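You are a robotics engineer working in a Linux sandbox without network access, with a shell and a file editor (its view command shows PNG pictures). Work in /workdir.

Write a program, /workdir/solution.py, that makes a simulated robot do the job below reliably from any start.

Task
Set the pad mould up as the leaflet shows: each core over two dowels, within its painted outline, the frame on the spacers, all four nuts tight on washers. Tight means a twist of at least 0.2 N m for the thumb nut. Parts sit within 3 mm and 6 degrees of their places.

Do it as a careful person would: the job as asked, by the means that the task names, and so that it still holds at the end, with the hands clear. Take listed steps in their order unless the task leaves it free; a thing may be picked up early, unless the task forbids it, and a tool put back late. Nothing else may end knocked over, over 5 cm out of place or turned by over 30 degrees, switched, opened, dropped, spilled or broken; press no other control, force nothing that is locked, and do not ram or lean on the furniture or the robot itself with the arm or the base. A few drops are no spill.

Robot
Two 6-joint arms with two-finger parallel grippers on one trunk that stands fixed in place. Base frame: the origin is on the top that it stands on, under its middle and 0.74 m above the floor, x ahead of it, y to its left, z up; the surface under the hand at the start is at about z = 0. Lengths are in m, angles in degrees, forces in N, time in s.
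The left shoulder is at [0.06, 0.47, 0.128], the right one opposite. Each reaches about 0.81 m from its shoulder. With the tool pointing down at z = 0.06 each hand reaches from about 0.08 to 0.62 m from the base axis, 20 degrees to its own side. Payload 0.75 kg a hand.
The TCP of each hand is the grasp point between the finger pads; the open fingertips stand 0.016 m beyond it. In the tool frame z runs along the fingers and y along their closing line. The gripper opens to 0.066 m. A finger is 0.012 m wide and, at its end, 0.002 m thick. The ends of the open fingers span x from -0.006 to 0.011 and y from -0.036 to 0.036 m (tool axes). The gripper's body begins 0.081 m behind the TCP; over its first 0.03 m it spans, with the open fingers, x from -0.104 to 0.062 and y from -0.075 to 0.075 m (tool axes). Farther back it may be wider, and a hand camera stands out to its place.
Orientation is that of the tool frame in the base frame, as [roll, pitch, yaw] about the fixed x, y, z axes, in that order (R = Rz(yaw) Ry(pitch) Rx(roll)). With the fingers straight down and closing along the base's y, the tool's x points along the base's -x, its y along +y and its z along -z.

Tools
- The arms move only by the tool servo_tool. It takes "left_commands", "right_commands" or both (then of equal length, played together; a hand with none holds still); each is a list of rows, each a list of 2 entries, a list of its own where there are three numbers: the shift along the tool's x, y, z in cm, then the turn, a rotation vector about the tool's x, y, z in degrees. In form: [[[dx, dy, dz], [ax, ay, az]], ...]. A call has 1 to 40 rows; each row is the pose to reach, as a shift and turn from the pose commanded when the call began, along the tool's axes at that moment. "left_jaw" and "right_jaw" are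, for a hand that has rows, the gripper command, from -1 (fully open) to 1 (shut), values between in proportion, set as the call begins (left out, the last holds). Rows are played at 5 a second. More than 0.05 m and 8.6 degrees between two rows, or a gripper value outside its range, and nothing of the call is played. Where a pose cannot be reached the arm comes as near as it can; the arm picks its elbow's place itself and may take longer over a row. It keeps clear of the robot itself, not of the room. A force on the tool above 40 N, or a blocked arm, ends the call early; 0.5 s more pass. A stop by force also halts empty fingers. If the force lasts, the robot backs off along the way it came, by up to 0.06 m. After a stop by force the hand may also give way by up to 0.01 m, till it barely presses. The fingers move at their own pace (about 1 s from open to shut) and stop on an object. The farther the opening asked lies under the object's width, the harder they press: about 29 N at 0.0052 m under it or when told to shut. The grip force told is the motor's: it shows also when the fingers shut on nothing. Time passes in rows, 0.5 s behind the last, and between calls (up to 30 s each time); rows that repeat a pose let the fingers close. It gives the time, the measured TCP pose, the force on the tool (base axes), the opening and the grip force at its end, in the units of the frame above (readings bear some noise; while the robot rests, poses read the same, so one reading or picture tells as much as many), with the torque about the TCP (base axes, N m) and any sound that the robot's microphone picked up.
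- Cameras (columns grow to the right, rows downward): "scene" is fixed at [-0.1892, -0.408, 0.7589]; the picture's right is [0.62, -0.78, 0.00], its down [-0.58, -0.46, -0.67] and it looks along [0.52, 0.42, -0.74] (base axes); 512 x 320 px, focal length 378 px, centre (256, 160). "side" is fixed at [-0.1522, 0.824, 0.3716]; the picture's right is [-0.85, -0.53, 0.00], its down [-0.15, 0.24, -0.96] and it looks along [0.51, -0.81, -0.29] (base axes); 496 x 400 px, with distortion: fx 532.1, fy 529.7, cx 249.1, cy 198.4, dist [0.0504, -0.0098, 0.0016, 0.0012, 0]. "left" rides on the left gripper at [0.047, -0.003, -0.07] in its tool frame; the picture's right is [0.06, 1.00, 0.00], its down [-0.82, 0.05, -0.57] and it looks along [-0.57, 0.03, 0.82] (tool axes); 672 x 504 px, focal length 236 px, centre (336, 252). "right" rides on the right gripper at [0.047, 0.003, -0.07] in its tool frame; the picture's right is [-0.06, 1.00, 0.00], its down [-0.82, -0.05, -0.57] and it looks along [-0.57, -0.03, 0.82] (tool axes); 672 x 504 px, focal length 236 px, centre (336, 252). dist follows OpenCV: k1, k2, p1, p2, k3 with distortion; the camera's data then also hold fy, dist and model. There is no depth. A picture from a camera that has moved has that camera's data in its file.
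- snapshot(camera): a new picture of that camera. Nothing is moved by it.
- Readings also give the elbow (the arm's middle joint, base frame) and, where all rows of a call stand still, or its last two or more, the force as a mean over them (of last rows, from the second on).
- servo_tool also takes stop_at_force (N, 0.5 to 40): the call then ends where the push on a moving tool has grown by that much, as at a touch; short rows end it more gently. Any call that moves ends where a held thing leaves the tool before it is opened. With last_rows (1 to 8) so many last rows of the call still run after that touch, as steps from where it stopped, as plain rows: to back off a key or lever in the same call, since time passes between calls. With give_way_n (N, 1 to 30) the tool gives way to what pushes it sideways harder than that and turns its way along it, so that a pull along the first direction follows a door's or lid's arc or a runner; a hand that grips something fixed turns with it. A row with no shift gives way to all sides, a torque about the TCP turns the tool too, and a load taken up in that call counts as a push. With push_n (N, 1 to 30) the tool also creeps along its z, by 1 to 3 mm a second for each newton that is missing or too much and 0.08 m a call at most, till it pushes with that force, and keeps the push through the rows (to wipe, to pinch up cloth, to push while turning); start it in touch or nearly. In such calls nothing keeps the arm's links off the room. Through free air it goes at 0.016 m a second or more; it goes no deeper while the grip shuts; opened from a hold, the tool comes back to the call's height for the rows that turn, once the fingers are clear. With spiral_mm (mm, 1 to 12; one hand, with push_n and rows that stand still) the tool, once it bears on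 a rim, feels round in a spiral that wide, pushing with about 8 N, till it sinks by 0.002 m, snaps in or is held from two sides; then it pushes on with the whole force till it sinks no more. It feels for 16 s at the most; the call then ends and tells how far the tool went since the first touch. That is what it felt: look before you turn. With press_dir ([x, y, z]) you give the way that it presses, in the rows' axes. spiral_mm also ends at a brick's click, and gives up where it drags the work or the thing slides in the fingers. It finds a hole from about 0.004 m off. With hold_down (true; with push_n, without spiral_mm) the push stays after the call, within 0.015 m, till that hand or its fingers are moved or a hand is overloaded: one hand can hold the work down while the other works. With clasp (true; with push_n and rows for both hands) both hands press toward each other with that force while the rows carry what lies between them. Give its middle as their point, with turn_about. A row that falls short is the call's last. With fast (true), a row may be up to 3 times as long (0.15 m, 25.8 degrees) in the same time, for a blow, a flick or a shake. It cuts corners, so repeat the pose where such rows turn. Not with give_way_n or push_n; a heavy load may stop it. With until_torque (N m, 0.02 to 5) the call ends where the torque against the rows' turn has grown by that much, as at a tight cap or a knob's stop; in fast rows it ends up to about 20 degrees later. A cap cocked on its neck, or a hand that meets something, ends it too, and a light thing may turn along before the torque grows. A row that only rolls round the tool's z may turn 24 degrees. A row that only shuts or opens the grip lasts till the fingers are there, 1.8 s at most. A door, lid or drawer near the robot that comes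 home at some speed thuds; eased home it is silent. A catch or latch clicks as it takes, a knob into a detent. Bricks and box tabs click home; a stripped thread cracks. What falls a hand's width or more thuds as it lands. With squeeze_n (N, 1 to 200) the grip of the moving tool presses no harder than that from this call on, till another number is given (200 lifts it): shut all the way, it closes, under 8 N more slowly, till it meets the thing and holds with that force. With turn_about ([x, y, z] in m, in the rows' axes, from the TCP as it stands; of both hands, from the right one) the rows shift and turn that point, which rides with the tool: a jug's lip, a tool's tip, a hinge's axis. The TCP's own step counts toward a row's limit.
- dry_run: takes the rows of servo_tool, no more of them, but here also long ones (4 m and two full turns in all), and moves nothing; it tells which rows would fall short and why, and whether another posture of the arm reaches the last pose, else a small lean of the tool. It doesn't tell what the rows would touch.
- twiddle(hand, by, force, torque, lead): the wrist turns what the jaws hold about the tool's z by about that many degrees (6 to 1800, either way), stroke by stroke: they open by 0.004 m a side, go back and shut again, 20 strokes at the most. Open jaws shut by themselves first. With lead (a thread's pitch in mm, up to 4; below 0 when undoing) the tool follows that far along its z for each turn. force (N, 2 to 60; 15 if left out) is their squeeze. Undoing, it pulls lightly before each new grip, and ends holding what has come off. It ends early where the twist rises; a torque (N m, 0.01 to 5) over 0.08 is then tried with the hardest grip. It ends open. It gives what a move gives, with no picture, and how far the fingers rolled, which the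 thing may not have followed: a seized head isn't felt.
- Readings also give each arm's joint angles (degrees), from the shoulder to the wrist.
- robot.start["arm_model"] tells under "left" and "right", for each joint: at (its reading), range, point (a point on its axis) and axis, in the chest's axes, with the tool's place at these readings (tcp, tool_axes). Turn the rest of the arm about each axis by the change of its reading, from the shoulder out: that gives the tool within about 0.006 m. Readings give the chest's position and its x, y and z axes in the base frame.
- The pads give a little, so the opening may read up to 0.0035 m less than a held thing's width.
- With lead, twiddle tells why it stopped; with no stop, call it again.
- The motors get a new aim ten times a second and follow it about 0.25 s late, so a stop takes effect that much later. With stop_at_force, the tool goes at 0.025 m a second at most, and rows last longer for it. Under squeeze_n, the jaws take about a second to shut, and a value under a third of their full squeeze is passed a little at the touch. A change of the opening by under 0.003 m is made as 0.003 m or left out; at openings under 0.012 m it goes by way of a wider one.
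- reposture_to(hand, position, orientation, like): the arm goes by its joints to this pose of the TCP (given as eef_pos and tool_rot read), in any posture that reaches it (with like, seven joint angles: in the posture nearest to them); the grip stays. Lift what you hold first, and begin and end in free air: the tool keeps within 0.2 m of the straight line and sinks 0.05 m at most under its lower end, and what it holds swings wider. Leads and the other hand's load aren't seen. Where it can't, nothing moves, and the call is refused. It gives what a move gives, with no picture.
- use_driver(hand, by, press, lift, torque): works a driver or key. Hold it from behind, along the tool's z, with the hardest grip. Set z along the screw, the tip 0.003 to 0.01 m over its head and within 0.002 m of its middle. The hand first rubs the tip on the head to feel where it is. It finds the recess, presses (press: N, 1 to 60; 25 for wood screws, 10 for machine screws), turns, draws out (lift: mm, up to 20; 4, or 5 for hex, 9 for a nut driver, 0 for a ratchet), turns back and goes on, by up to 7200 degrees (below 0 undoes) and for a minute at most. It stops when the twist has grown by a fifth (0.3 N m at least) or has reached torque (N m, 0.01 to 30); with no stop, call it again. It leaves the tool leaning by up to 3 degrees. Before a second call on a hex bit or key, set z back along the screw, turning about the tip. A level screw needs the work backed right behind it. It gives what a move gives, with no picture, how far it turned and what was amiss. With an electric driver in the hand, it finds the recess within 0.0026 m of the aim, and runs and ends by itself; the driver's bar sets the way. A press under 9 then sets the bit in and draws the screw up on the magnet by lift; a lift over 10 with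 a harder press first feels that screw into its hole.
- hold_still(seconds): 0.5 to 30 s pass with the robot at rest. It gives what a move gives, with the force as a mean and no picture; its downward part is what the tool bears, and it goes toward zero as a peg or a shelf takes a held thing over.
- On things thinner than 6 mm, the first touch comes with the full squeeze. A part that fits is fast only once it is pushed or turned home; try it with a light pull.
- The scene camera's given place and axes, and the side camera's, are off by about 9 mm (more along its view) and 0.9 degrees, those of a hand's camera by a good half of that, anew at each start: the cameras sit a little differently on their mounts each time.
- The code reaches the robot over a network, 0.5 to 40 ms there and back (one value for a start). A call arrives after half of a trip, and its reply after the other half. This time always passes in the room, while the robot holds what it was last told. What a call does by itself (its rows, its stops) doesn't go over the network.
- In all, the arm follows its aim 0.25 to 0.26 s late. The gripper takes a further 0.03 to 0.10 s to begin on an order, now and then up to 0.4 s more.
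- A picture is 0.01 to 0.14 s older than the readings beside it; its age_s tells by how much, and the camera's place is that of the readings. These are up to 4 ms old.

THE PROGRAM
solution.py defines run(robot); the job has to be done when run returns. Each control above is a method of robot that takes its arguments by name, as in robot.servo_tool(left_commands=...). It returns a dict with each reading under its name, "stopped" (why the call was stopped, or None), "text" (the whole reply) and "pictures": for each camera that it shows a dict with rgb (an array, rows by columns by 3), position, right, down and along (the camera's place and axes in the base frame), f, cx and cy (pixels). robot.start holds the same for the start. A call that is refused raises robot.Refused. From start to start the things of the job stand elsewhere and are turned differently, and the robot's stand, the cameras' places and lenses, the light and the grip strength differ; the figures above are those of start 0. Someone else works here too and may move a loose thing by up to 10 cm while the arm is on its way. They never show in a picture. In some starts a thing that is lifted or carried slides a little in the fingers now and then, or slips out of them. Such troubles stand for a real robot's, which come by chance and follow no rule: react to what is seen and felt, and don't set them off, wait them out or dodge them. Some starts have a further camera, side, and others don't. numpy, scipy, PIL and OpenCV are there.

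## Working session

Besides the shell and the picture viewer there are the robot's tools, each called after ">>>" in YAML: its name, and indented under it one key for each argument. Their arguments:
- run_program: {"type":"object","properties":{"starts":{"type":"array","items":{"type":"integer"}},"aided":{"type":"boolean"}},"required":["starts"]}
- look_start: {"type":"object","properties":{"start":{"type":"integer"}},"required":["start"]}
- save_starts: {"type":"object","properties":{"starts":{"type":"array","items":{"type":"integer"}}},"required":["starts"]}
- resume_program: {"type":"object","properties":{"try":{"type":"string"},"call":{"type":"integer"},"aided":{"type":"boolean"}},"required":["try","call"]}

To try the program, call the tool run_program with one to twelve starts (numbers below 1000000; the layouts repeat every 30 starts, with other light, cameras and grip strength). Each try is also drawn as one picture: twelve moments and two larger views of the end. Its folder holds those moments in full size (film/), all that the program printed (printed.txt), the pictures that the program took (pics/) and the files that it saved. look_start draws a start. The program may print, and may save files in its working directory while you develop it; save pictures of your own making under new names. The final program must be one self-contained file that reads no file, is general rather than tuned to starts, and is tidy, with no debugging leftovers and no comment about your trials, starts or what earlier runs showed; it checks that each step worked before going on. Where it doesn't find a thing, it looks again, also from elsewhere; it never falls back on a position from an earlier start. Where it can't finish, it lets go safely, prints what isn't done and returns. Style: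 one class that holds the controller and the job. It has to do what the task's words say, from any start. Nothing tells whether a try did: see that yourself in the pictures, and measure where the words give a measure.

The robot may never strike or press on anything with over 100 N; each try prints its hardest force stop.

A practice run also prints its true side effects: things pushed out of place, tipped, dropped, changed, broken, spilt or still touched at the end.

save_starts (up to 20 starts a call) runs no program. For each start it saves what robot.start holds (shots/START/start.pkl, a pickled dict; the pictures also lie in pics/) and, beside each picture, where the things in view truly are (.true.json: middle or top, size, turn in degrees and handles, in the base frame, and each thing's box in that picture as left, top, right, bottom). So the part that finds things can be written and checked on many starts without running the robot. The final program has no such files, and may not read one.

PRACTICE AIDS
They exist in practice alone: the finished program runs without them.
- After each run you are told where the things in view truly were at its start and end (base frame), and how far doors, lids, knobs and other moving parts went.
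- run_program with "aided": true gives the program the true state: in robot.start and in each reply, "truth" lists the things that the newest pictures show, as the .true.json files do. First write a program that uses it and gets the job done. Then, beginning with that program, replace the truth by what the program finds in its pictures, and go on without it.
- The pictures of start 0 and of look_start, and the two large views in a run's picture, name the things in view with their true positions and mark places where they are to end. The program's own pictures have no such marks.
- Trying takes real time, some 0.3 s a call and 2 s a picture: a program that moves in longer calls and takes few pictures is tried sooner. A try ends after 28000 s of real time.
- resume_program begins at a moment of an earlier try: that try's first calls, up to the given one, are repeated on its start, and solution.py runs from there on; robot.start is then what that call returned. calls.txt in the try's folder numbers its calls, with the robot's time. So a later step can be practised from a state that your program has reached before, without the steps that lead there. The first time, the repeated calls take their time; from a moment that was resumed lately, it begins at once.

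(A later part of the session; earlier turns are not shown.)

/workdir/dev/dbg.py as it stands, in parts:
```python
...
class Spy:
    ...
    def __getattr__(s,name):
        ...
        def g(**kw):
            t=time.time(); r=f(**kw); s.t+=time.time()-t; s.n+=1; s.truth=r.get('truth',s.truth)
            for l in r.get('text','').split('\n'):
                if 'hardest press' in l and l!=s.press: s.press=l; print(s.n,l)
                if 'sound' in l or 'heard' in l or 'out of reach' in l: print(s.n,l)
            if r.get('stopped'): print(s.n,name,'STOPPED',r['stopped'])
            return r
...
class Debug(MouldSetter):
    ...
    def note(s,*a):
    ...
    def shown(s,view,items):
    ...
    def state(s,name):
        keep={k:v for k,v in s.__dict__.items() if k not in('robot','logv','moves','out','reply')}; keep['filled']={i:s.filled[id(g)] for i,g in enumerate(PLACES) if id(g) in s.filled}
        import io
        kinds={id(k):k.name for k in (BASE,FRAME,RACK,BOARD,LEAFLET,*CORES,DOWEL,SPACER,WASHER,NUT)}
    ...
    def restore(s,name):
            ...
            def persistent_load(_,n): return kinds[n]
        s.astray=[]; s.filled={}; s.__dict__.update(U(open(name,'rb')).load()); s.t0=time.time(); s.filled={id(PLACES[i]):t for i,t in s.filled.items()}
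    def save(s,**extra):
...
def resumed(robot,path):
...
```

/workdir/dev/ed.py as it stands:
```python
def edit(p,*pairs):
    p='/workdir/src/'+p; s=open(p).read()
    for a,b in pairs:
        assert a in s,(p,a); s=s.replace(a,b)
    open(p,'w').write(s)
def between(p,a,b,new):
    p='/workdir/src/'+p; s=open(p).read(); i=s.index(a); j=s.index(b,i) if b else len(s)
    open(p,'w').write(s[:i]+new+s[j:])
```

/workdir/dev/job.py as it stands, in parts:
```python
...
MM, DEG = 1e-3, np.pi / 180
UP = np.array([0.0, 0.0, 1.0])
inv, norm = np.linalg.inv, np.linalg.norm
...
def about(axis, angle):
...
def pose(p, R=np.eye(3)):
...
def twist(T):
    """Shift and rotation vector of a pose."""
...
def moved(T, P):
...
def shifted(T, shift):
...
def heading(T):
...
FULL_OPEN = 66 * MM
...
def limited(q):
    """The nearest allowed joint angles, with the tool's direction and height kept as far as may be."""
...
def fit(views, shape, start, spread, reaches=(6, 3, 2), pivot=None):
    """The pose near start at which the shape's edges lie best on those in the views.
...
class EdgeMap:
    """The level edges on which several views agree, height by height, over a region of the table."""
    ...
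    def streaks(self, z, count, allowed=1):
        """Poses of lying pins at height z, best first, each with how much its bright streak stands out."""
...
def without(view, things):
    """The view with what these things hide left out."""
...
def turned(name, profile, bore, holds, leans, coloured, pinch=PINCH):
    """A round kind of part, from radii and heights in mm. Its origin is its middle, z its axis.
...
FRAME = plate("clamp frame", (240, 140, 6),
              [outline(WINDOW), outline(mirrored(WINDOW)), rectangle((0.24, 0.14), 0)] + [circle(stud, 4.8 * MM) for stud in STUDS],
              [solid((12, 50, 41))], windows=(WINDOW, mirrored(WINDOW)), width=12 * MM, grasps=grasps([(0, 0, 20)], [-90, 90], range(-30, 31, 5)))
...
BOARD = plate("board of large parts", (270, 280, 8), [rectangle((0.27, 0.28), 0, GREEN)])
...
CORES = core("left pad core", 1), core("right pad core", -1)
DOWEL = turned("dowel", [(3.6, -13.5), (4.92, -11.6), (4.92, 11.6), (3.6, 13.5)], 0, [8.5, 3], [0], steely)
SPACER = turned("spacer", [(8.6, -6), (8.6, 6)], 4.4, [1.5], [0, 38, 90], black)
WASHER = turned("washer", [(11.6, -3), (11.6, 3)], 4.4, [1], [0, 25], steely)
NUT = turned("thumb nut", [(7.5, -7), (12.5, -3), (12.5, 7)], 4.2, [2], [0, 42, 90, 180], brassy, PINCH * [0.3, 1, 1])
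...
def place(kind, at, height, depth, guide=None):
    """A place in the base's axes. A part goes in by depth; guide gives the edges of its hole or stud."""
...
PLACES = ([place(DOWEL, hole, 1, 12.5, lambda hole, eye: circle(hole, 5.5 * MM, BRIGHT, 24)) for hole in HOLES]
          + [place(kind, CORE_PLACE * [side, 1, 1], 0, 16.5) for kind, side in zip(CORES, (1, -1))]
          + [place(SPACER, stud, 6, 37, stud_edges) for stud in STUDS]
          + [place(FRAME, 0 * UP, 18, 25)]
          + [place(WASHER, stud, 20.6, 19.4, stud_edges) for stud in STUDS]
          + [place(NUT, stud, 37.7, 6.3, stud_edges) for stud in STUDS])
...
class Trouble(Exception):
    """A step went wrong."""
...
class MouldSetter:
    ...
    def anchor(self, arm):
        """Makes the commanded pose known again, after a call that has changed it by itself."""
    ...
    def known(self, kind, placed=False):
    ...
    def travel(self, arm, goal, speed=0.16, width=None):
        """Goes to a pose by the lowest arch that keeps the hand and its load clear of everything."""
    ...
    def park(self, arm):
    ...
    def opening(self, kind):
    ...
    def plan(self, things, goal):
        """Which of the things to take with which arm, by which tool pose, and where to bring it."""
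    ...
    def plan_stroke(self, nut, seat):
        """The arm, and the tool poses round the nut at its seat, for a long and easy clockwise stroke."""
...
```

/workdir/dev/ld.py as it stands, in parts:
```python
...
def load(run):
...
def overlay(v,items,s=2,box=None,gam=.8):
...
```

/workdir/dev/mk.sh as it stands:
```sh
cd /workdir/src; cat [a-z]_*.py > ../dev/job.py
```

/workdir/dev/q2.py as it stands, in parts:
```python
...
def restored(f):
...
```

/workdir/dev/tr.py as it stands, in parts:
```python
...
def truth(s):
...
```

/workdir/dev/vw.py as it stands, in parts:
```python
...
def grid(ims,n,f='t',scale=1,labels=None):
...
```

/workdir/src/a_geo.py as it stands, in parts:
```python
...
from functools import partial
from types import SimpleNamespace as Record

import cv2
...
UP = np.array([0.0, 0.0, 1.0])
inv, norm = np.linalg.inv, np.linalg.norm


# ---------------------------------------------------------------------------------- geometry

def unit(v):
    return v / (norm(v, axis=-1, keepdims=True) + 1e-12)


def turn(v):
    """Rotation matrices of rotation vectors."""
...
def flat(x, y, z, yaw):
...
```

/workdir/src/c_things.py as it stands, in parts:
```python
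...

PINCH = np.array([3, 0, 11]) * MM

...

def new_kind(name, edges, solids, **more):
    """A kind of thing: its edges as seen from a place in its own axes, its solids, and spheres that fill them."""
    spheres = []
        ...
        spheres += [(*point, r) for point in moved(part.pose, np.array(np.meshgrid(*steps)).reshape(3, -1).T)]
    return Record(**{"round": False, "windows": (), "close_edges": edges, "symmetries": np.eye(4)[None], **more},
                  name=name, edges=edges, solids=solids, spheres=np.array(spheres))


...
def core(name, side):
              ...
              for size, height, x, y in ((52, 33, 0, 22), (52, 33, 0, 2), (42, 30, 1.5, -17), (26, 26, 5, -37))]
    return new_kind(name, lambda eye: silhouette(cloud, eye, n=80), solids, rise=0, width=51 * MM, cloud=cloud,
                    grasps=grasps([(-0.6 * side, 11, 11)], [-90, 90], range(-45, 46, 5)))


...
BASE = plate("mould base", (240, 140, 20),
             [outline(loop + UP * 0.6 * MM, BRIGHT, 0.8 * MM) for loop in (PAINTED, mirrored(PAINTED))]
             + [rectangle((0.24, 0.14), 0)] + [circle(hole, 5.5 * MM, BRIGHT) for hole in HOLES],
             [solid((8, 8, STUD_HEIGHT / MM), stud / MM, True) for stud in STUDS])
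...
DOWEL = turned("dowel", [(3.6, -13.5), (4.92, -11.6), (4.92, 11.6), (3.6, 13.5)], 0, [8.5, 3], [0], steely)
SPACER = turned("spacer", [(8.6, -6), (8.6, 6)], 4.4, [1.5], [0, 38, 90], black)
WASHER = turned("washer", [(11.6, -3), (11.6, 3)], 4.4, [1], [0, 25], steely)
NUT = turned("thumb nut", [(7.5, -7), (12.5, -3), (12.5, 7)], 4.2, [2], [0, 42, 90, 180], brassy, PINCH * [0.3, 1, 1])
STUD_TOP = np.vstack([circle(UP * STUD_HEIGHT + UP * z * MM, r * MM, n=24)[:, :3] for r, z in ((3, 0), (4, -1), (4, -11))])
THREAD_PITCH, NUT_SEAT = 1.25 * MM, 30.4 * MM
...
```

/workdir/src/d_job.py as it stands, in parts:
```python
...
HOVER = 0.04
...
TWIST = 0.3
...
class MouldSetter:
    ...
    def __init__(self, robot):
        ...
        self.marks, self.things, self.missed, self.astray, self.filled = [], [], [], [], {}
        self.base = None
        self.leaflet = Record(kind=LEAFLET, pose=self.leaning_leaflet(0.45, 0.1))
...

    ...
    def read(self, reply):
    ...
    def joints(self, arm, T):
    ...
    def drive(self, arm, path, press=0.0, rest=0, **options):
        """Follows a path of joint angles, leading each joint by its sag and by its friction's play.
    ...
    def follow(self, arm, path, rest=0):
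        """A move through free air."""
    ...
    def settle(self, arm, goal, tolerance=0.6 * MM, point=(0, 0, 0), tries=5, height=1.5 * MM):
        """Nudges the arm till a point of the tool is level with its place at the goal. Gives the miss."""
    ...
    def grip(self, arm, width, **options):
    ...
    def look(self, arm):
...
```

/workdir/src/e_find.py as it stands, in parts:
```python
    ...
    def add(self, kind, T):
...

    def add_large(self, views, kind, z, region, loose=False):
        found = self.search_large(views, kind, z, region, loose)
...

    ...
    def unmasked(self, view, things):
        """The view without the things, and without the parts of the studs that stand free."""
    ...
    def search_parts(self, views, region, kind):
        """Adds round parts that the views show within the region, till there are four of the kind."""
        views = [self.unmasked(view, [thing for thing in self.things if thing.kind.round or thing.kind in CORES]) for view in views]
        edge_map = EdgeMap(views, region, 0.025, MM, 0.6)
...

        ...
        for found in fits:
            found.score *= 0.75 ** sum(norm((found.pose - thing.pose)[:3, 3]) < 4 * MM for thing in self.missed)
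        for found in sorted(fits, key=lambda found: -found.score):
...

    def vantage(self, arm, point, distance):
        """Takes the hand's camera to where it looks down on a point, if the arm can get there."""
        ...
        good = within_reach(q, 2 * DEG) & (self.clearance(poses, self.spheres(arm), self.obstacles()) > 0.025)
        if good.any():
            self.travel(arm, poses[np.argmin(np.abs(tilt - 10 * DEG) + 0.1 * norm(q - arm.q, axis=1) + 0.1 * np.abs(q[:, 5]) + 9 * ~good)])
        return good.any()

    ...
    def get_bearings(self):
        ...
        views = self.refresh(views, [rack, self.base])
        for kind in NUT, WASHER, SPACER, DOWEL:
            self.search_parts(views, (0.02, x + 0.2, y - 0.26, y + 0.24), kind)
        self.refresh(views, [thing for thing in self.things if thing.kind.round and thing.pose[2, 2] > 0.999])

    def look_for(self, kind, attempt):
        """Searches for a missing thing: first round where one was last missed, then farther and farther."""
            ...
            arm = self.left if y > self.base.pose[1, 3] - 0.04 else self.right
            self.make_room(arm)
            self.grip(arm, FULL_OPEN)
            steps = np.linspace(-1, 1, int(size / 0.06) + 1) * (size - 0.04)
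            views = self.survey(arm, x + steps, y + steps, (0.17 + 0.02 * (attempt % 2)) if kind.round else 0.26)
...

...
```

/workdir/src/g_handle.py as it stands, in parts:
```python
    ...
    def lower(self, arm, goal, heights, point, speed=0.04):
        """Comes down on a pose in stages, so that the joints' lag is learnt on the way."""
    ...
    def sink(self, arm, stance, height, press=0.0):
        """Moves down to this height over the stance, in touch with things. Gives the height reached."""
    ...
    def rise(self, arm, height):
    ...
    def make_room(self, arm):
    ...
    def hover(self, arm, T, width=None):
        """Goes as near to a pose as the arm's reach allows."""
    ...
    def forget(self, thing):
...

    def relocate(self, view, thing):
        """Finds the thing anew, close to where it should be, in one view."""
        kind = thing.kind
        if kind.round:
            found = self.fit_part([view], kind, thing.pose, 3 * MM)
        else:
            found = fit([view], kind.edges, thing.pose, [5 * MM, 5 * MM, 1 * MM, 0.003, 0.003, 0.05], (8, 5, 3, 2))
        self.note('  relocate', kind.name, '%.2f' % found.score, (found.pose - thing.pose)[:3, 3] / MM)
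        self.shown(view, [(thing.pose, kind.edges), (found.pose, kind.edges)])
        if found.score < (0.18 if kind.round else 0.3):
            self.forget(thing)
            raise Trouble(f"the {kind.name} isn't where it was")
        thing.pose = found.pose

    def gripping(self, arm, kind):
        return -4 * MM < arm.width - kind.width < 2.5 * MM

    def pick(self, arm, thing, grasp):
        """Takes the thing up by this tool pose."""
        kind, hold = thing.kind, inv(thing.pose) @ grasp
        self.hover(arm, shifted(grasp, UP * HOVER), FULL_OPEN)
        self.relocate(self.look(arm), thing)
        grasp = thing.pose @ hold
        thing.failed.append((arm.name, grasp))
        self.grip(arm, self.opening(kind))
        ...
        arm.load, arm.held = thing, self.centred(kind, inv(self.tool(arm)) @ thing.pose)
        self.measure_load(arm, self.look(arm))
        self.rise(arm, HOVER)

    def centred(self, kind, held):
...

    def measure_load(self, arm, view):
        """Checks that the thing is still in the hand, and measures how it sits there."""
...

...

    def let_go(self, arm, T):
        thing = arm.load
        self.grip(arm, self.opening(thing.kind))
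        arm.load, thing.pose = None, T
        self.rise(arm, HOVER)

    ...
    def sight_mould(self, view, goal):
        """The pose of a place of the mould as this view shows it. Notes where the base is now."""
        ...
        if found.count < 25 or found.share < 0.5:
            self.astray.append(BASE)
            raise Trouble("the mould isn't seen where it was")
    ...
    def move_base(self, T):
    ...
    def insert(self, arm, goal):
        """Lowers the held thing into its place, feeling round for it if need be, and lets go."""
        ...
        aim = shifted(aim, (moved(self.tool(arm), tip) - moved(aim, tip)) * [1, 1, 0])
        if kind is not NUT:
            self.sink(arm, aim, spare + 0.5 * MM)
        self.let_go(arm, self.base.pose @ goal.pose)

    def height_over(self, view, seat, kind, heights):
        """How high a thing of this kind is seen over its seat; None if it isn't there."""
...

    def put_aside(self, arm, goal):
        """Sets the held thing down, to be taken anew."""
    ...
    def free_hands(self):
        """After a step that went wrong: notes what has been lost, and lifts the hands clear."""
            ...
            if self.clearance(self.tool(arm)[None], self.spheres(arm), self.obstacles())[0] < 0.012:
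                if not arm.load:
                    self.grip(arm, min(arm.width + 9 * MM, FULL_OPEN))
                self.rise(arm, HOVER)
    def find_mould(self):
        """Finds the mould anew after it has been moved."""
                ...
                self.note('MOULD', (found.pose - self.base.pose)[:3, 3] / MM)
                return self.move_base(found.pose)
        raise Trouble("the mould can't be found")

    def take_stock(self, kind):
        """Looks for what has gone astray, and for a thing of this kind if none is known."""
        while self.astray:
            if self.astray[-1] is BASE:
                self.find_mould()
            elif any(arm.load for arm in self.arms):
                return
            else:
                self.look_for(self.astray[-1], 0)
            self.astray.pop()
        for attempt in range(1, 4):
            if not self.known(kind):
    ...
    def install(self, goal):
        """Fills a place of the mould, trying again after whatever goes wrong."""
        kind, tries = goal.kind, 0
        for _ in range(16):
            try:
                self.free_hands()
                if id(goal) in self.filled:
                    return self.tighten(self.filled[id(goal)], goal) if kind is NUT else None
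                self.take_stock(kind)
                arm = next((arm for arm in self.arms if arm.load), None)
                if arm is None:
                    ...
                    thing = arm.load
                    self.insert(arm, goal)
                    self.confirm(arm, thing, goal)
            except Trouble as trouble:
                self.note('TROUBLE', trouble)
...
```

```bash
cd /workdir/dev; python3 - <<'E'
from ed import *
edit('e_find.py',('''        for kind in NUT, WASHER, SPACER, DOWEL:
            self.search_parts(views, (0.02''','''        for kind in NUT, WASHER, SPACER, DOWEL:
            self.search_parts([without(view, [self.base]) for view in views], (0.02'''))
between('g_handle.py','    def relocate(','    def gripping(','''    def relocate(self, view, thing):
        """Finds the thing anew, close to where it should be, in one view."""
        kind, T, contrast = thing.kind, thing.pose, 0
        if kind.round:
            lean = np.arccos(min(abs(T[2, 2]), 1))
            if kind is DOWEL and lean > 1:
                region = np.repeat(T[:2, 3], 2) + np.array([-1, 1, -1, 1]) * 8 * MM
                contrast = EdgeMap([view], region, 0.025, MM, 0).streaks(T[2, 3] + 2 * MM, 1)[0][0]
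            spread = [2 * MM, 2 * MM, 0.3 * MM, 0, 0.1 * (3 * DEG < lean < 87 * DEG), 0.1 * (lean > 3 * DEG)]
            axes = about(2, np.arctan2(T[1, 2], T[0, 2]))
            starts = [shifted(T, axes @ [x * MM, y * MM, 0]) for x, y in ((0, 0), (3, 0), (-3, 0), (0, 3), (0, -3))]
            found = max((fit([view], kind.close_edges, start, spread, (5, 3, 2), pose(start[:3, 3], axes)) for start in starts),
                        key=lambda found: found.score)
        else:
            found = fit([view], kind.edges, T, [5 * MM, 5 * MM, 1 * MM, 0.003, 0.003, 0.05], (8, 5, 3, 2))
        self.note('  relocate', kind.name, '%.2f %.2f %.2f' % (found.score, found.share, contrast), (found.pose - thing.pose)[:3, 3] / MM)
        self.shown(view, [(thing.pose, kind.close_edges), (found.pose, kind.close_edges)])
        if found.score > 0.3 or found.share > 0.45:
            thing.pose = found.pose
        elif contrast < 0.12:
            self.forget(thing)
            raise Trouble(f"the {kind.name} isn't where it was")

''')
E
cd ..; sh dev/mk.sh; cd dev; cat > q12.py <<'E'
from q2 import *
K={k.name:k for k in (FRAME,*CORES,DOWEL,SPACER,WASHER,NUT)}
for run in sys.argv[1:]:
    L,V=load(run); J=restored(f'/workdir/runs/022_start2/s0.pkl'); J.shown=lambda *a:0
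    for l in open(f'/workdir/runs/{run}/notes.txt'):
        if ' relocate ' not in l: continue
        n=int(l.split()[0]); kind=[k for nm,k in K.items() if 'relocate '+nm in l][0]
        v,e=[(v,e) for v,e in zip(V,L['views']) if v.n==n][0]; out=[]
        J.note=lambda *a: out.append(a[2]+(' %s'%a[3][:2].round(1) if not out else ''))
        for d in ((0,0,0),(.022,0,0),(0,-.022,0)):
            try: J.relocate(v,Record(kind=kind,pose=shifted(e['items'][0][0],d)))
            except Trouble: pass
        print(run[:3],n,kind.name[-6:],'%d'%(np.arccos(min(1,e['items'][0][0][2,2]))/DEG),' | '.join(out))
E
python3 q12.py 022_start2 022_start3 020_start5
```

```text
022 106 dowel 0 0.70 0.85 0.00 [0.7 0.1] | 0.25 0.46 0.00 | 0.07 0.17 0.00
022 136 dowel 0 0.62 0.77 0.00 [-0.7 -1.1] | 0.11 0.18 0.00 | 0.08 0.20 0.00
022 173 dowel 0 0.64 0.69 0.00 [-0.2 -1.1] | 0.15 0.31 0.00 | 0.08 0.24 0.00
022 203 dowel 0 0.59 0.70 0.00 [-0.1 -0.6] | 0.05 0.16 0.00 | 0.09 0.24 0.00
022 228 d core 0 0.34 0.51 0.00 [-0.9 -0.2] | 0.18 0.30 0.00 | 0.15 0.24 0.00
022 252 d core 0 0.72 0.94 0.00 [-0.5 -1.4] | 0.13 0.27 0.00 | 0.07 0.17 0.00
022 282 spacer 0 0.71 0.86 0.00 [-0.2  0.6] | 0.09 0.15 0.00 | 0.06 0.10 0.00
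022 318 spacer 0 0.58 0.80 0.00 [-0.3  0.1] | 0.16 0.24 0.00 | 0.07 0.20 0.00
022 346 spacer 0 0.63 0.84 0.00 [-0.1 -0.1] | 0.11 0.19 0.00 | 0.13 0.18 0.00
022 376 spacer 0 0.63 0.90 0.00 [-0.3  0.2] | 0.13 0.25 0.00 | 0.11 0.17 0.00
022 393 spacer 0 0.57 0.78 0.00 [0.2 0.5] | 0.10 0.25 0.00 | 0.09 0.20 0.00
022 417  frame 0 0.82 0.94 0.00 [-0.2 -0.1] | 0.19 0.25 0.00 | 0.25 0.30 0.00
022 448 washer 0 0.77 0.83 0.00 [-0.3  1. ] | 0.06 0.08 0.00 | 0.11 0.19 0.00
022 482 washer 0 0.70 0.74 0.00 [-0.4 -0.1] | 0.07 0.12 0.00 | 0.12 0.17 0.00
022 509 washer 0 0.73 0.78 0.00 [-0.3 -0. ] | 0.07 0.12 0.00 | 0.07 0.14 0.00
022 535 washer 0 0.73 0.74 0.00 [-0.3 -0.2] | 0.06 0.10 0.00 | 0.07 0.12 0.00
022 561 washer 0 0.80 0.88 0.00 [0.4 0.4] | 0.11 0.25 0.00 | 0.10 0.24 0.00
022 594 mb nut 0 0.61 0.69 0.00 [0.1 1.2] | 0.08 0.10 0.00 | 0.12 0.22 0.00
022 678 mb nut 0 0.68 0.71 0.00 [-0.1 -0.1] | 0.08 0.17 0.00 | 0.09 0.20 0.00
022 762 mb nut 0 0.57 0.63 0.00 [-0.2  0. ] | 0.10 0.14 0.00 | 0.11 0.24 0.00
022 872 mb nut 0 0.55 0.64 0.00 [-0.1 -0.2] | 0.12 0.19 0.00 | 0.09 0.19 0.00
022 894 mb nut 0 0.51 0.62 0.00 [0.6 0.7] | 0.07 0.17 0.00 | 0.08 0.17 0.00
022 106 dowel 0 0.51 0.61 0.00 [ 1.8 -0.3] | 0.10 0.17 0.00 | 0.16 0.28 0.00
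022 134 dowel 0 0.68 0.76 0.00 [ 0.8 -0.6] | 0.25 0.38 0.00 | 0.07 0.21 0.00
022 179 dowel 0 0.75 0.84 0.00 [ 1.  -0.7] | 0.05 0.13 0.00 | 0.16 0.29 0.00
022 210 dowel 90 0.30 0.35 0.18 [-1.2  3.4] | 0.22 0.28 0.15 | 0.07 0.12 0.00
022 247 dowel 90 0.58 0.78 0.17 [-3.7  1.5] | 0.07 0.13 0.03 | 0.26 0.33 0.02
022 270 dowel 89 0.62 0.82 0.17 [ 3.1 -0.1] | 0.09 0.18 0.03 | 0.28 0.38 0.04
022 316 d core 0 0.24 0.39 0.00 [0.2 0.8] | 0.06 0.12 0.00 | 0.07 0.15 0.00
020 3 dowel 0 0.56 0.70 0.00 [ 1.1 -0. ] | 0.35 0.45 0.00 | 0.11 0.24 0.00
020 30 dowel 0 0.63 0.72 0.00 [0.9 0.2] | 0.12 0.26 0.00 | 0.12 0.15 0.00
020 63 dowel 0 0.62 0.76 0.00 [ 0.8 -1.1] | 0.24 0.39 0.00 | 0.09 0.20 0.00
020 101 dowel 0 0.62 0.77 0.00 [ 1.1 -1. ] | 0.08 0.18 0.00 | 0.09 0.22 0.00
020 131 d core 0 0.57 0.89 0.00 [0.1 1.2] | 0.07 0.09 0.00 | 0.06 0.10 0.00
020 165 d core 0 0.69 0.90 0.00 [-0.1  0.7] | 0.11 0.16 0.00 | 0.07 0.15 0.00
020 189 spacer 4 0.61 0.76 0.00 [ 0.6 -1. ] | 0.07 0.14 0.00 | 0.08 0.14 0.00
020 226 spacer 3 0.61 0.77 0.00 [ 0.5 -0.6] | 0.10 0.19 0.00 | 0.12 0.26 0.00
020 255 spacer 0 0.70 0.88 0.00 [ 0.9 -0.3] | 0.06 0.15 0.00 | 0.07 0.16 0.00
020 290 spacer 5 0.56 0.67 0.00 [ 0.3 -0.8] | 0.14 0.31 0.00 | 0.12 0.15 0.00
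020 336  frame 0 0.79 0.91 0.00 [ 0.1 -0.1] | 0.16 0.20 0.00 | 0.18 0.21 0.00
```

```bash
cd /workdir/dev; python3 - <<'E'
from ld import *
L,V=load('025_start2'); print({t['name']:t['size'] for t in V[1].truth})
L,V=load('022_start2')
ims=[]
for n in (594,605,608,769,772,909,460,463,549,318):
    v,e=[(v,e) for v,e in zip(V,L['views']) if v.n==n][0]
    it=e['items'][1 if n in(594,318) else 0]
    ims.append(overlay(v,[it],3,(it[0][:3,3],48)))
v,e=[(v,e) for v,e in zip(V,L['views']) if v.n>318 and .014<v.width<.017][0]; ims.append(overlay(v,[e['items'][1]],3,(e['items'][1][0][:3,3],48)))
v,e=[(v,e) for v,e in zip(V,L['views']) if v.n==674][0]; ims.append(overlay(v,[e['items'][-1]],3,(e['items'][-1][0][:3,3],48)))
grid(ims,4,'t')
E
```

```text
{'mould base': [0.24, 0.14, 0.057], 'left pad core': [0.051, 0.1, 0.036], 'right pad core': [0.051, 0.1, 0.036], 'clamp frame': [0.24, 0.14, 0.047], 'spacer sleeve': [0.017, 0.017, 0.012], 'thick washer': [0.023, 0.023, 0.006], 'thumb nut': [0.026, 0.026, 0.014], 'fittings board': [0.22, 0.27, 0.02], 'core board': [0.28, 0.27, 0.008]}
```

View /workdir/v/t.png

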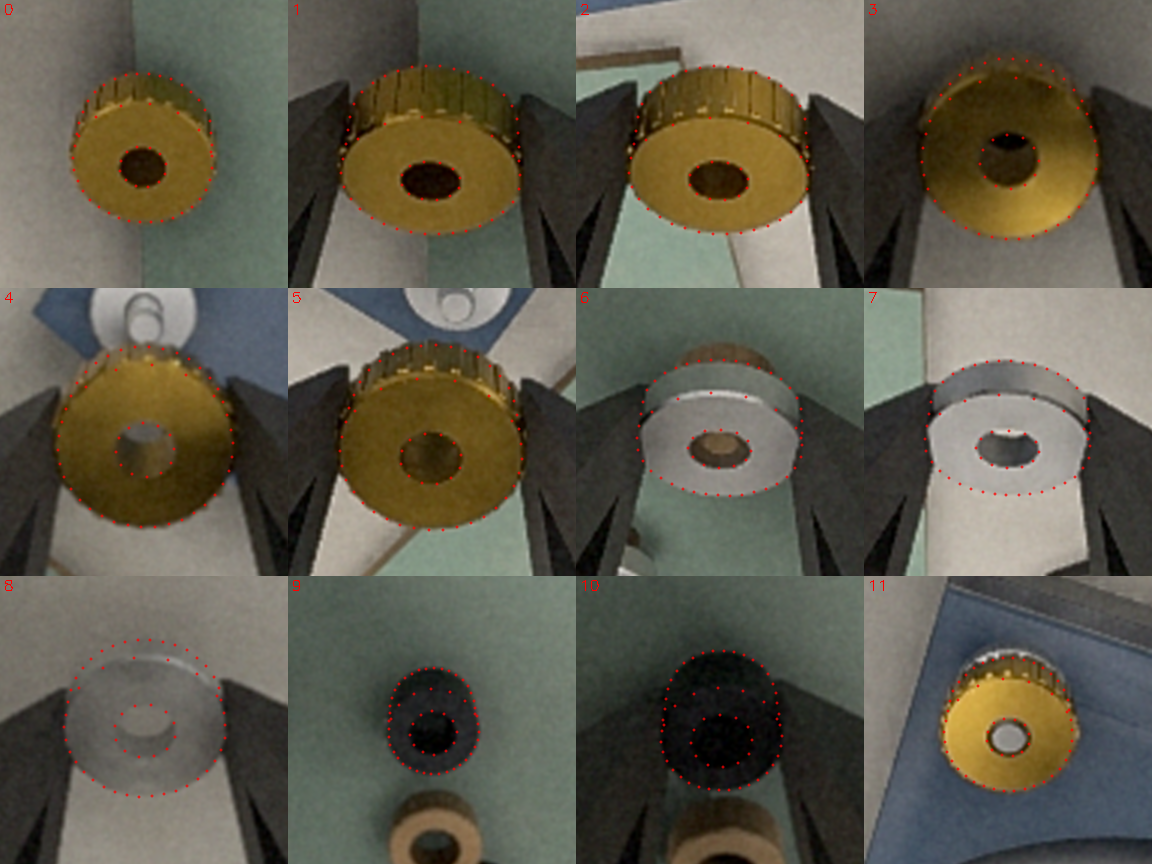

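```bash
cd /workdir/dev; cat > q8.py <<'E'
from ld import *
import itertools
items={'n':[],'s':[],'w':[]}
for run in ('022_start2','020_start5','021_start5'):
    L,V=load(run); held=None
    for v,e in zip(V,L['views']):
        k='s' if .014<v.width<.017 else 'w' if .02<v.width<.0225 else 'n' if .023<v.width<.026 else None
        if 'items' not in e or not k: held=None; continue
        tool=v.camera@inv(v.arm.mount)
        if held is None: held=inv(tool)@e['items'][0][0]
        items[k].append((v,tool,held))
def test(k,K,label):
    S=[];D=[]
    for v,tool,held in items[k]:
        pinch=tool@pose(PINCH); f=max((fit([v],K.close_edges,tool@pose([-.6*z*MM,0,z*MM])@held,[1.5*MM,.2*MM,2*MM,.004,.03,.004],(5,3,2),pinch) for z in (-2,0,2)),key=lambda f:f.score)
        S.append(f.score); D.append((twist(inv(pinch)@f.pose@inv(held)@pose(PINCH))/[MM,MM,MM,DEG,DEG,DEG])[[0,2,4]])
    print(k,label,'%.3f'%np.mean(S),np.median(D,0),np.std(D,0))
for r,rt,b in ((12.5,12.5,4.2),(12.8,12.8,4.2),(13,13,4.2),(13,13,4.4),(13,12.6,4.2),(13,12.6,4.4),(12.8,12.8,4.4)):
    test('n',turned('n',[(7.5,-7),(r,-3),(r,6.4),(rt,7)] if rt!=r else [(7.5,-7),(r,-3),(r,7)],b,[0],[0],steely),(r,rt,b))
for r,b in itertools.product((8.3,8.5,8.7),(4.3,4.6)): test('s',turned('n',[(r,-6),(r,6)],b,[0],[0],steely),(r,b))
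for r,h,b in itertools.product((11.3,11.6),(2.7,3),(4.3,4.6)): test('w',turned('n',[(r,-h),(r,h)],b,[0],[0],steely),(r,h,b))
E
python3 q8.py
```

```text
n (12.5, 12.5, 4.2) 0.777 [ 1.4  -1.61  0.49] [0.77 1.11 0.29]
n (12.8, 12.8, 4.2) 0.756 [ 0.52 -0.28  0.47] [0.67 0.96 0.36]
n (13, 13, 4.2) 0.730 [-0.1   0.37  0.43] [0.67 1.02 0.46]
n (13, 13, 4.4) 0.769 [-0.28  0.61  0.86] [0.6  1.01 0.29]
n (13, 12.6, 4.2) 0.776 [ 0.32 -0.03 -0.02] [0.83 1.15 0.35]
n (13, 12.6, 4.4) 0.782 [-0.01  0.2   0.2 ] [0.72 1.08 0.43]
n (12.8, 12.8, 4.4) 0.764 [ 0.15 -0.05  0.56] [0.74 1.15 0.41]
s (8.3, 4.3) 0.628 [ 0.85 -1.76  0.04] [0.91 1.54 0.24]
s (8.3, 4.6) 0.617 [ 0.41 -1.57  0.43] [1.02 1.7  0.52]
s (8.5, 4.3) 0.621 [ 0.19 -0.64 -0.04] [0.92 1.61 0.34]
s (8.5, 4.6) 0.636 [-0.17 -0.49  0.53] [0.89 1.6  0.36]
s (8.7, 4.3) 0.609 [-0.44  0.24 -0.13] [0.71 1.45 0.43]
s (8.7, 4.6) 0.644 [-0.51  0.35  0.3 ] [0.67 1.39 0.25]
w (11.3, 2.7, 4.3) 0.670 [ 1.56 -3.14 -0.33] [0.8  1.13 0.26]
w (11.3, 2.7, 4.6) 0.590 [ 1.52 -2.83 -0.84] [1.   1.31 0.56]
w (11.3, 3, 4.3) 0.701 [ 1.27 -2.64 -0.07] [0.62 0.94 0.41]
w (11.3, 3, 4.6) 0.585 [ 1.06 -2.12 -0.29] [0.8  1.15 0.42]
w (11.6, 2.7, 4.3) 0.691 [ 0.97 -2.21  0.14] [0.71 1.03 0.36]
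w (11.6, 2.7, 4.6) 0.632 [ 0.53 -1.25 -0.77] [1.1  1.52 0.6 ]
w (11.6, 3, 4.3) 0.705 [ 0.19 -0.81  0.01] [0.53 0.78 0.38]
w (11.6, 3, 4.6) 0.635 [-0.12 -0.17 -0.17] [0.73 1.03 0.48]
```

```bash
cd /workdir; grep -h "PICK\|sink" runs/022_start2/notes.txt | cut -c1-75 | awk '{ if ($2=="PICK") printf "\n%s ", $3; else {gsub(/\[/," ");gsub(/\]/," "); printf "| %s>%s (%s) ", $3,$6,$9} }'
```

```text
dowel | 8.5>4.7 (3.8) | 0.5>0.5 (-1.9) 
dowel | 8.5>4.8 (-0.5) | 0.5>2.3 (-1.2) 
dowel | 8.5>12. (-0.3) | 8.5>6.2 (4.3) | 0.5>2.8 (3.7) 
dowel | 8.5>5.4 (3.0) | 0.5>-0.4 (2.7) 
left | 12.5>10.3 (1.4) | 0.5>1.1 (2.6) 
right | 12.5>8.2 (-0.9) | 0.5>1.8 (1.5) 
spacer | 33.0>31.2 (4.2) | 0.5>1.2 (3.8) 
spacer | 33.0>31.1 (3.7) | 0.5>2.9 (4.8) 
spacer | 33.0>32.4 (3.7) | 1.2>3.4 (5.4) 
spacer | -1.0>1. (8.3) 
spacer | 33.0>30.9 (3.6) | 0.5>1.3 (5.5) 
clamp | 21.0>19.3 (-0.5) | 0.5>2.1 (1.1) 
washer | 15.0>13.1 (3.5) | 4.0>4.6 (5.8) 
washer | 15.0>11.7 (2.0) | 1.7>2.2 (2.4) 
washer | 15.0>12.6 (3.2) | 2.4>4. (4.2) 
washer | -1.0>-1.4 (6.4) 
washer | 15.0>14.1 (3.4) | 0.5>2.6 (5.6) 
thumb | 2.3>2.9 (2.9) 
thumb | 2.3>9.2 (12.8) | 2.3>2.4 (12.6) 
thumb | 2.3>7.3 (15.4) | 2.3>6.8 (13.7) | 2.3>1.7 (3.1) 
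thumb | -1.0>-0. (2.9) 
thumb | 2.3>1.5 (8.4) 
```

```bash
cd /workdir/dev; python3 - <<'E'
from ed import *
edit('c_things.py',('[(8.6, -6), (8.6, 6)], 4.4','[(8.65, -6), (8.65, 6)], 4.5'),('[(11.6, -3), (11.6, 3)], 4.4','[(11.65, -3), (11.65, 3)], 4.35'),
('[(7.5, -7), (12.5, -3), (12.5, 7)], 4.2','[(7.5, -7), (13, -3), (13, 6.4), (12.6, 7)], 4.35'),
('PINCH = np.array([3, 0, 11]) * MM','PINCH, FIRM_PINCH = np.array([3, 0, 11]) * MM, np.array([3.2, 0, 13.5]) * MM'))
between('g_handle.py','    def relocate(','    def gripping(','''    def relocate(self, view, thing):
        """Finds the thing anew, close to where it should be, in one view."""
        kind, T = thing.kind, thing.pose
        if kind.round:
            lean = np.arccos(min(abs(T[2, 2]), 1))
            spread = [2 * MM, 2 * MM, 0.3 * MM, 0, 0.1 * (3 * DEG < lean < 87 * DEG), 0.1 * (lean > 3 * DEG)]
            axes = about(2, np.arctan2(T[1, 2], T[0, 2]))
            starts = [shifted(T, axes @ [x * MM, y * MM, 0]) for x, y in ((0, 0), (3, 0), (-3, 0), (0, 3), (0, -3))]
            found = max((fit([view], kind.close_edges, start, spread, (5, 3, 2), pose(start[:3, 3], axes)) for start in starts),
                        key=lambda found: found.score)
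        else:
            found = fit([view], kind.edges, T, [5 * MM, 5 * MM, 1 * MM, 0.003, 0.003, 0.05], (8, 5, 3, 2))
        self.note('  relocate', kind.name, '%.2f %.2f' % (found.score, found.share), (found.pose - thing.pose)[:3, 3] / MM)
        self.shown(view, [(thing.pose, kind.close_edges), (found.pose, kind.close_edges)])
        if found.score < kind.least_score * 0.7 ** self.misses_at(T):
            self.forget(thing)
            raise Trouble(f"the {kind.name} isn't where it was")
        thing.pose = found.pose

''')
edit('c_things.py',('{"round": False, "windows": ()','{"round": False, "least_score": 0.38, "windows": ()'),('solids, rise=0, width=51 * MM, cloud=cloud,','solids, rise=0, width=51 * MM, cloud=cloud,\n                    least_score=0.21,'))
edit('e_find.py',('0.75 ** sum(norm((found.pose - thing.pose)[:3, 3]) < 4 * MM for thing in self.missed)','0.75 ** self.misses_at(found.pose)'),
('''    def add_large(''','''    def misses_at(self, T):
        return sum(norm((T - thing.pose)[:3, 3]) < 5 * MM for thing in self.missed)

    def add_large('''))
between('g_handle.py','    def measure_load(','    def let_go(','''    def measure_load(self, arm, view, carried=True):
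        """Checks that the thing is in the hand, and measures how it sits there. Carried, it may have slid."""
        kind, tool = arm.load.kind, self.tool(arm, view.q)
        if not self.gripping(arm, kind):
            raise Trouble(f"the {kind.name} has slipped out of the fingers")

        def fitted(x, z=0, pitch=0, loose=1):
            pinch = tool @ pose(PINCH + np.array([x, 0, z]) * MM, about(1, pitch * DEG))
            spread = ([1.5 * MM, 0.2 * MM, loose ** 2 * 0.4 * MM, 0.004, loose * 0.03, 0.004] if kind.round
                      else [loose * 2 * MM, MM, loose * MM, 0.02, loose * 0.05, 0.05])
            return fit([view], kind.close_edges, pinch @ pose(-PINCH) @ arm.held, spread, (3 + 2 * loose, 3, 2), pinch)

        def slide(found):
            return twist(inv(tool @ pose(PINCH)) @ found.pose @ inv(arm.held) @ pose(PINCH)) / [MM, MM, MM, DEG, DEG, DEG]

        found = max(map(fitted, [0] if carried else [0, -2.5, 2.5]), key=lambda found: found.score)
        if carried and (found.score < arm.match - 0.2 or norm(slide(found) / [1, 1, 1, 3, 3, 3]) > 1.2):
            other = max((fitted(x, z, pitch, 2) for x in (-4, 0, 4) for z in (-2, 2, 6) for pitch in (-24, -12, 0, 12, 24)),
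                        key=lambda other: other.score)
            self.note('  slide?', '%.2f %.2f %.2f' % (arm.match, found.score, other.score), slide(found), slide(other))
            found = other if other.score > found.score + 0.15 else found
        self.note('  in hand', '%.2f' % found.score, slide(found), 'w %.1f' % (arm.width / MM))
        self.shown(view, [(tool @ arm.held, kind.close_edges), (found.pose, kind.close_edges)])
        arm.match = found.score
        if found.score > 0.3:
            arm.held = inv(tool) @ found.pose

''')
edit('g_handle.py',('''        self.measure_load(arm, self.look(arm))
        self.rise(arm, HOVER)
''','''        self.measure_load(arm, self.look(arm), carried=False)
        self.rise(arm, HOVER)
'''),
('''        if kind is not NUT:
            self.sink(arm, aim, spare + 0.5 * MM)
''','''        if kind is not NUT and not any(self.sink(arm, aim, spare + 0.5 * MM, press) < spare + 6 * MM for press in (0, 5)):
            raise Trouble(f"the {kind.name} sticks on its way down")
'''))
between('g_handle.py','    def height_over(','    def put_aside(','''    def height_over(self, arm, goal, heights):
        """At which of about these heights over its place a part is seen; None if it isn't there."""
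        kind = goal.kind
        spread = [0.4 * MM, 0.4 * MM, 1.5 * MM, 0.02, 0.02, 0] if kind.round else [MM, MM, 1.5 * MM, 0.01, 0.01, 0.02]
        self.grip(arm, FULL_OPEN)
        for distance in (None, 0.12, 0.15):
            if distance:
                self.vantage(arm, (self.base.pose @ goal.pose)[:3, 3], distance)
            view = self.look(arm)
            seat, clear = self.sight_mould(view, goal), view if kind is NUT else self.unmasked(view, [])
            found = max((fit([clear], kind.close_edges, shifted(seat, UP * height), spread, (4, 3, 2)) for height in heights),
                        key=lambda found: found.score)
            self.note('  seated', kind.name, '%.2f' % found.score, twist(inv(seat) @ found.pose) / [MM, MM, MM, DEG, DEG, DEG])
            self.shown(view, [(found.pose, kind.close_edges)])
            if found.score > kind.least_score:
                return (found.pose - seat)[2, 3]

    def confirm(self, arm, goal, heights):
        """Looks whether the part is in its place, and gives its height over it."""
        height = self.height_over(arm, goal, heights)
        if height is None:
            self.forget(self.filled.pop(id(goal)))
            raise Trouble(f"the {goal.kind.name} isn't in its place")
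        return height

    def turning(self, arm, start, centre, angles, drop=0.0):
        """Joint angles that turn the tool clockwise round an upright axis, from one angle to another."""
        n = int(np.ceil(abs(angles[1] - angles[0]) / (7.8 * DEG))) + 1
        share = np.r_[np.arange(n - 1) + 0.6, n - 1] / (n - 1)
        poses = pose(centre - UP * drop * share[:, None], about(2, -np.interp(share, [0, 1], angles))) @ pose(-centre) @ start
        return limited(self.joints(arm, poses))

    def between_jaws(self, arm, centre):
        """The nut's middle, corrected by where the shut jaws have drawn the hand."""
        T = self.tool(arm)
        return centre + 0.7 * T[:3, 1] * [1, 1, 0] * (T[:3, 1] @ (T[:3, 3] - centre))

    def wrench(self, arm, start, centre, sweep):
        """Twists the held nut in short steps. Gives 2 if it holds against the torque stop, 1 if against the whole grip.

        A nut that doesn't follow forces the jaws apart with its facets.
        """
        widths, torques = [arm.width], []
        for angle in np.arange(0, min(sweep, 60 * DEG) - DEG, 12 * DEG):
            if not self.drive(arm, self.turning(arm, start, centre, (angle, angle + 12 * DEG)), until_torque=TWIST):
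                self.note('  wrench', self.stop[:60])
                return 2 if "torque" in self.stop else 1
            widths.append(arm.width)
            torques.append(self.reply[arm.name + '_ft_torque'][2])
        self.note('  wrench', np.array(widths) / MM, torques, (moved(self.tool(arm), FIRM_PINCH) - centre) / MM)
        return int((widths - np.minimum.accumulate(widths)).max() > 0.25 * MM)

    def tighten(self, goal):
        """Runs the nut down, stroke by stroke, and twists it till it has held again and again."""
        nut, drop = self.filled[id(goal)], goal.pose[2, 3] - NUT_SEAT
        seat = shifted(self.base.pose @ goal.pose, -UP * drop)
        arm, start, sweep = self.plan_stroke(nut, seat)
        axes, hold, height = start[:3, :3], (start - seat)[:3, 3], (nut.pose - seat)[2, 3]
        self.note('TIGHTEN', arm.name, 'tilt %.0f sweep %.0f' % (np.arccos(-start[2, 2]) / DEG, sweep / DEG))
        self.hover(arm, shifted(start, UP * (height + HOVER)), FULL_OPEN)
        centre = self.sight_mould(self.look(arm), goal)[:3, 3] - UP * drop
        self.grip(arm, self.opening(NUT))
        start, down, held = pose(centre + hold + UP * height, axes), False, 0
        self.lower(arm, start, [0.02, 0.012], PINCH)
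        for k in range(int(9 * 2 * np.pi / sweep) + 10):
            miss = self.settle(arm, start, (0.8 if down else 1.2) * MM, PINCH, 3, 1.2 * MM)
            self.grip(arm, 0)
            if not self.gripping(arm, NUT):
                self.free_hands()
                self.confirm(arm, goal, [0, -drop / 2, -drop])
                raise Trouble("the fingers missed the nut")
            shift = self.between_jaws(arm, centre) - centre
            start, centre = shifted(start, shift), centre + shift
            if down:
                proof = self.wrench(arm, start, centre, sweep)
                down, held = proof > 0, held + proof if proof else 0
            else:
                path = self.turning(arm, start, centre, (0, sweep), min(THREAD_PITCH * sweep / (2 * np.pi), height))
                down = not self.drive(arm, path, 2 * (k == 0), until_torque=0.1 if height < 2.5 * MM else TWIST)
                centre = centre if down else self.between_jaws(arm, centre)
            turned = (heading(start) - heading(self.tool(arm)) + 0.3) % (2 * np.pi) - 0.3
            self.note('  stroke', miss / MM, shift[:2] / MM, 'h %.1f turned %.0f' % (height / MM, turned / DEG), self.reply[arm.name + '_ft_torque'][2], 'w %.1f' % (arm.width / MM), down, held)
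            self.grip(arm, self.opening(NUT))
            height = max(height - THREAD_PITCH * turned / (2 * np.pi), 0)
            nut.pose = shifted(seat, UP * height)
            if held >= 5 or down and not self.gripping(arm, NUT) and False:
                break
            start = pose(centre - UP * 2.5 * MM, axes) @ pose(-FIRM_PINCH) if down else pose(centre + hold + UP * height, axes)
            self.follow(arm, self.turning(arm, start, centre, (turned, 0)), rest=1)
        self.rise(arm, HOVER)
        height = drop + self.confirm(arm, goal, [0, -drop / 2, -drop])
        nut.pose = shifted(seat, UP * height)
        if held < 5 or height > 3.5 * MM:
            raise Trouble("the nut isn't down and tight")

'''.replace(' or down and not self.gripping(arm, NUT) and False',''))
edit('g_handle.py',('''                    return self.tighten(self.filled[id(goal)], goal) if kind is NUT else None
                self.take_stock(kind)
''','''                    return self.tighten(goal) if kind is NUT else None
                self.take_stock(kind)
'''),('''                    thing = arm.load
                    self.insert(arm, goal)
                    self.confirm(arm, thing, goal)
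''','''                    self.insert(arm, goal)
                    self.confirm(arm, goal, [0])
'''),('''        self.let_go(arm, self.base.pose @ goal.pose)
''','''        thing.placed, self.filled[id(goal)] = True, thing
        self.let_go(arm, self.base.pose @ goal.pose)
'''),
('''                self.free_hands()
                if id(goal) in self.filled:''','''                self.free_hands()
                if BASE in self.astray:
                    self.find_mould()
                    self.astray.remove(BASE)
                if id(goal) in self.filled:'''),
('''        while self.astray:
            if self.astray[-1] is BASE:
                self.find_mould()
            elif any(arm.load for arm in self.arms):
                return
            else:
                self.look_for(self.astray[-1], 0)
            self.astray.pop()
''','''        while self.astray and not any(arm.load for arm in self.arms):
            self.look_for(self.astray.pop(), 0)
'''))
edit('g_handle.py',('''                if BASE in self.astray:
                    self.find_mould()
                    self.astray.remove(BASE)
''','''                if self.mould_lost:
                    self.find_mould()
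'''),('self.astray.append(BASE)','self.mould_lost = True'),('''                return self.move_base(found.pose)
''','''                self.mould_lost = False
                return self.move_base(found.pose)
'''))
edit('d_job.py',('self.base = None','self.base, self.mould_lost = None, False'))
edit('e_find.py',('if thing.kind.round or thing.kind in CORES]','if thing.kind.round or thing.kind in CORES]'))
edit('c_things.py',('    return Record(**{"round": False','    return Kind(**{"round": False'),('''def new_kind(''','''def new_kind('''))
edit('c_things.py',('    return Kind(**{"round": False','    return Record(**{"round": False'))
s=open('dbg.py').read().replace("s.astray=[]; s.filled={};","s.astray=[]; s.filled={}; s.mould_lost=False;"); open('dbg.py','w').write(s)
E
cd ..; sh dev/mk.sh; grep -n " in CORES\| in (\*CORES" src/*.py
```

```text
src/e_find.py:112:        views = [self.unmasked(view, [thing for thing in self.things if thing.kind.round or thing.kind in CORES]) for view in views]
src/e_find.py:213:        for kind in CORES:
src/e_find.py:255:        views = [self.unmasked(view, [thing for thing in self.things if thing.kind in (*CORES, FRAME)]) for view in views]
```

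```bash
cd /workdir/dev; python3 - <<'E'
from ed import *
import re
edit('a_geo.py',('from types import SimpleNamespace as Record\n',''),('''inv, norm = np.linalg.inv, np.linalg.norm

''','''inv, norm = np.linalg.inv, np.linalg.norm


class Record:
    """A bundle of named values."""

    def __init__(self, **values):
        vars(self).update(values)

'''))
for f in ('g_handle.py',):
    p='/workdir/src/'+f; s=open(p).read().replace('id(goal)','goal'); open(p,'w').write(s)
between('g_handle.py','    def height_over(','    def turning(','''    def confirm(self, arm, goal):
        """Looks, from several sides if need be, whether the part is in its place. Gives its height over it."""
        kind = goal.kind
        spread = [0.4 * MM, 0.4 * MM, 1.5 * MM, 0.02, 0.02, 0] if kind.round else [MM, MM, 1.5 * MM, 0.01, 0.01, 0.02]
        heights = np.linspace(0, NUT_SEAT - goal.pose[2, 3], 3) if kind is NUT else [0]
        self.grip(arm, FULL_OPEN)
        for distance in (None, 0.12, 0.15):
            seat = (self.base.pose @ goal.pose)[:3, 3]
            if distance or norm(self.tool(arm)[:3, 3] - seat) > 0.1:
                self.vantage(arm, seat, distance or 0.1)
            view = self.look(arm)
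            seat, clear = self.sight_mould(view, goal), view if kind is NUT else self.unmasked(view, [])
            found = max((fit([clear], kind.close_edges, shifted(seat, UP * height), spread, (4, 3, 2)) for height in heights),
                        key=lambda found: found.score)
            self.note('  seated', kind.name, '%.2f' % found.score, twist(inv(seat) @ found.pose) / [MM, MM, MM, DEG, DEG, DEG])
            self.shown(view, [(found.pose, kind.close_edges)])
            if found.score > kind.least_score:
                return (found.pose - seat)[2, 3]
        self.forget(self.filled.pop(goal))
        raise Trouble(f"the {kind.name} isn't in its place")

''')
edit('g_handle.py',('''                self.free_hands()
                self.confirm(arm, goal, [0, -drop / 2, -drop])
''',''),('self.confirm(arm, goal, [0, -drop / 2, -drop])','self.confirm(arm, goal)'),
('''                    self.confirm(arm, goal, [0])
''',''),
('''                    return self.tighten(goal) if kind is NUT else None
''','''                    self.confirm(arm, goal)
                    return self.tighten(goal) if kind is NUT else None
'''),('kind, tries = goal.kind, 0','kind, arm, tries = goal.kind, self.left, 0'),
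('''        self.make_room(arm)
        self.travel(arm, self.tool(arm, limited''','''        self.make_room(arm)
        self.travel(arm, self.tool(arm, limited'''))
edit('e_find.py',('''        if good.any():
            self.travel(arm, poses[np.argmin(np.abs(tilt''','''        if good.any():
            self.make_room(arm)
            self.travel(arm, poses[np.argmin(np.abs(tilt'''),('''            self.make_room(arm)
            self.grip(arm, FULL_OPEN)
            steps''','''            self.grip(arm, FULL_OPEN)
            steps'''))
edit('g_handle.py',('''            self.make_room(arm)
            if not arm.load:
''','''            if not arm.load:
'''))
s=open('dbg.py').read().replace('s.filled[id(g)] for i,g in enumerate(PLACES) if id(g) in s.filled','s.filled[g] for i,g in enumerate(PLACES) if g in s.filled').replace('id(PLACES[i])','PLACES[i]')
s=s.replace("if r.get('stopped'): print(s.n,name,'STOPPED',r['stopped'])","if r.get('stopped') and 'torque grew' not in r['stopped']: print(s.n,name,'STOPPED',r['stopped'][:75])")
open('dbg.py','w').write(s)
E
cd ..; sh dev/mk.sh; cat > dev/full.py <<'E'
import sys; sys.path.insert(0,'/workdir/dev')
from dbg import *
def run(robot):
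    J=Debug(robot)
    try:
        J.tag='tour'; J.get_bearings(); J.state('s0.pkl'); J.tag='job'
        for k,goal in enumerate(PLACES):
            J.install(goal); J.state('p%d.pkl'%k)
        for a in J.arms: J.park(a)
    except (Trouble,Stuck) as t: J.note('END',t); print(t)
    finally: J.save()
E
cat > solution.py <<'E'
import sys; sys.path.insert(0,'/workdir/dev')
from dbg import *
def run(robot):
    J=resumed(robot,'/workdir/runs/022_start2/p14.pkl'); a=J.left; J.anchor(a)
    try:
        goal=PLACES[15]; nut=min(J.known(NUT),key=lambda t:norm(t.pose[:2,3]-[.2307,-.135])); nut.placed=True; J.filled[goal]=nut
        nut.pose=shifted(J.base.pose@goal.pose,-UP*.007)
        for k in (15,16): J.install(PLACES[k])
    except (Trouble,Stuck) as t: J.note('END',t); print(t)
    finally: J.save()
E
cd dev; python3 - <<'E'
from q2 import *
from tr import truth
J=restored('/workdir/runs/022_start2/s0.pkl'); J.note=lambda *a:0
for a in J.arms: a.faults*=0
K={'mould base':(BASE,.02),'left pad core':(CORES[0],.008),'right pad core':(CORES[1],.008),'clamp frame':(FRAME,.014)}
for s in range(30):
    th=truth(s)[1]; J.things=[]
    for t in th:
        if t['name'] in K and not J.known(K[t['name']][0]): k,z=K[t['name']]; J.add(k,flat(*t['centre'][:2],z,t['yaw']*DEG))
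    if len(J.things)<4: print(s,'incomplete'); continue
    J.base=J.known(BASE)[0]; f=J.known(FRAME)[0]; J.add(BOARD,flat(f.pose[0,3]-.05,f.pose[1,3],.008,0)); out=[]
    for g in (PLACES[4],PLACES[5],PLACES[10]):
        try:
            arm,t,gr,rest=J.plan(J.known(g.kind),g); out.append('%s%d%s'%(arm.name[0],np.arccos(-gr[2,2])/DEG,'' if rest is None else 'R')); t.pose=J.base.pose@g.pose; t.placed=True
        except Trouble as e: out.append('FAIL')
    print(s,' '.join(out),end=' | ')
E
```

```text
0 l0 l4 l0 | 1 l0 l9 l0 | 2 l0 l0 l0 | 3 l0 l40R l0 | 4 l4 l24 l0 | 5 l0 l0 l0 | 6 l4 l19 l0 | 7 l4 l40R l0 | 8 l0 l4 l0 | 9 l4 l4 l0 | 10 l0 l9 l0 | 11 l0 l9 l0 | 12 l0 l9 l0 | 13 l0 l4 l0 | 14 l0 l9 l4 | 15 l0 l4 l0 | 16 l0 l9 l0 | 17 l0 l4 l0 | 18 l0 l0 l0 | 19 l0 l9 l0 | 20 l0 l4 l0 | 21 l0 l4 l0 | 22 l4 l44R l0 | 23 l0 l9 l0 | 24 l0 l9 l0 | 25 l0 l4 l0 | 26 l0 l0 l0 | 27 l0 l4 l0 | 28 l0 l9 l0 | 29 l4 l0 l0 | 
```

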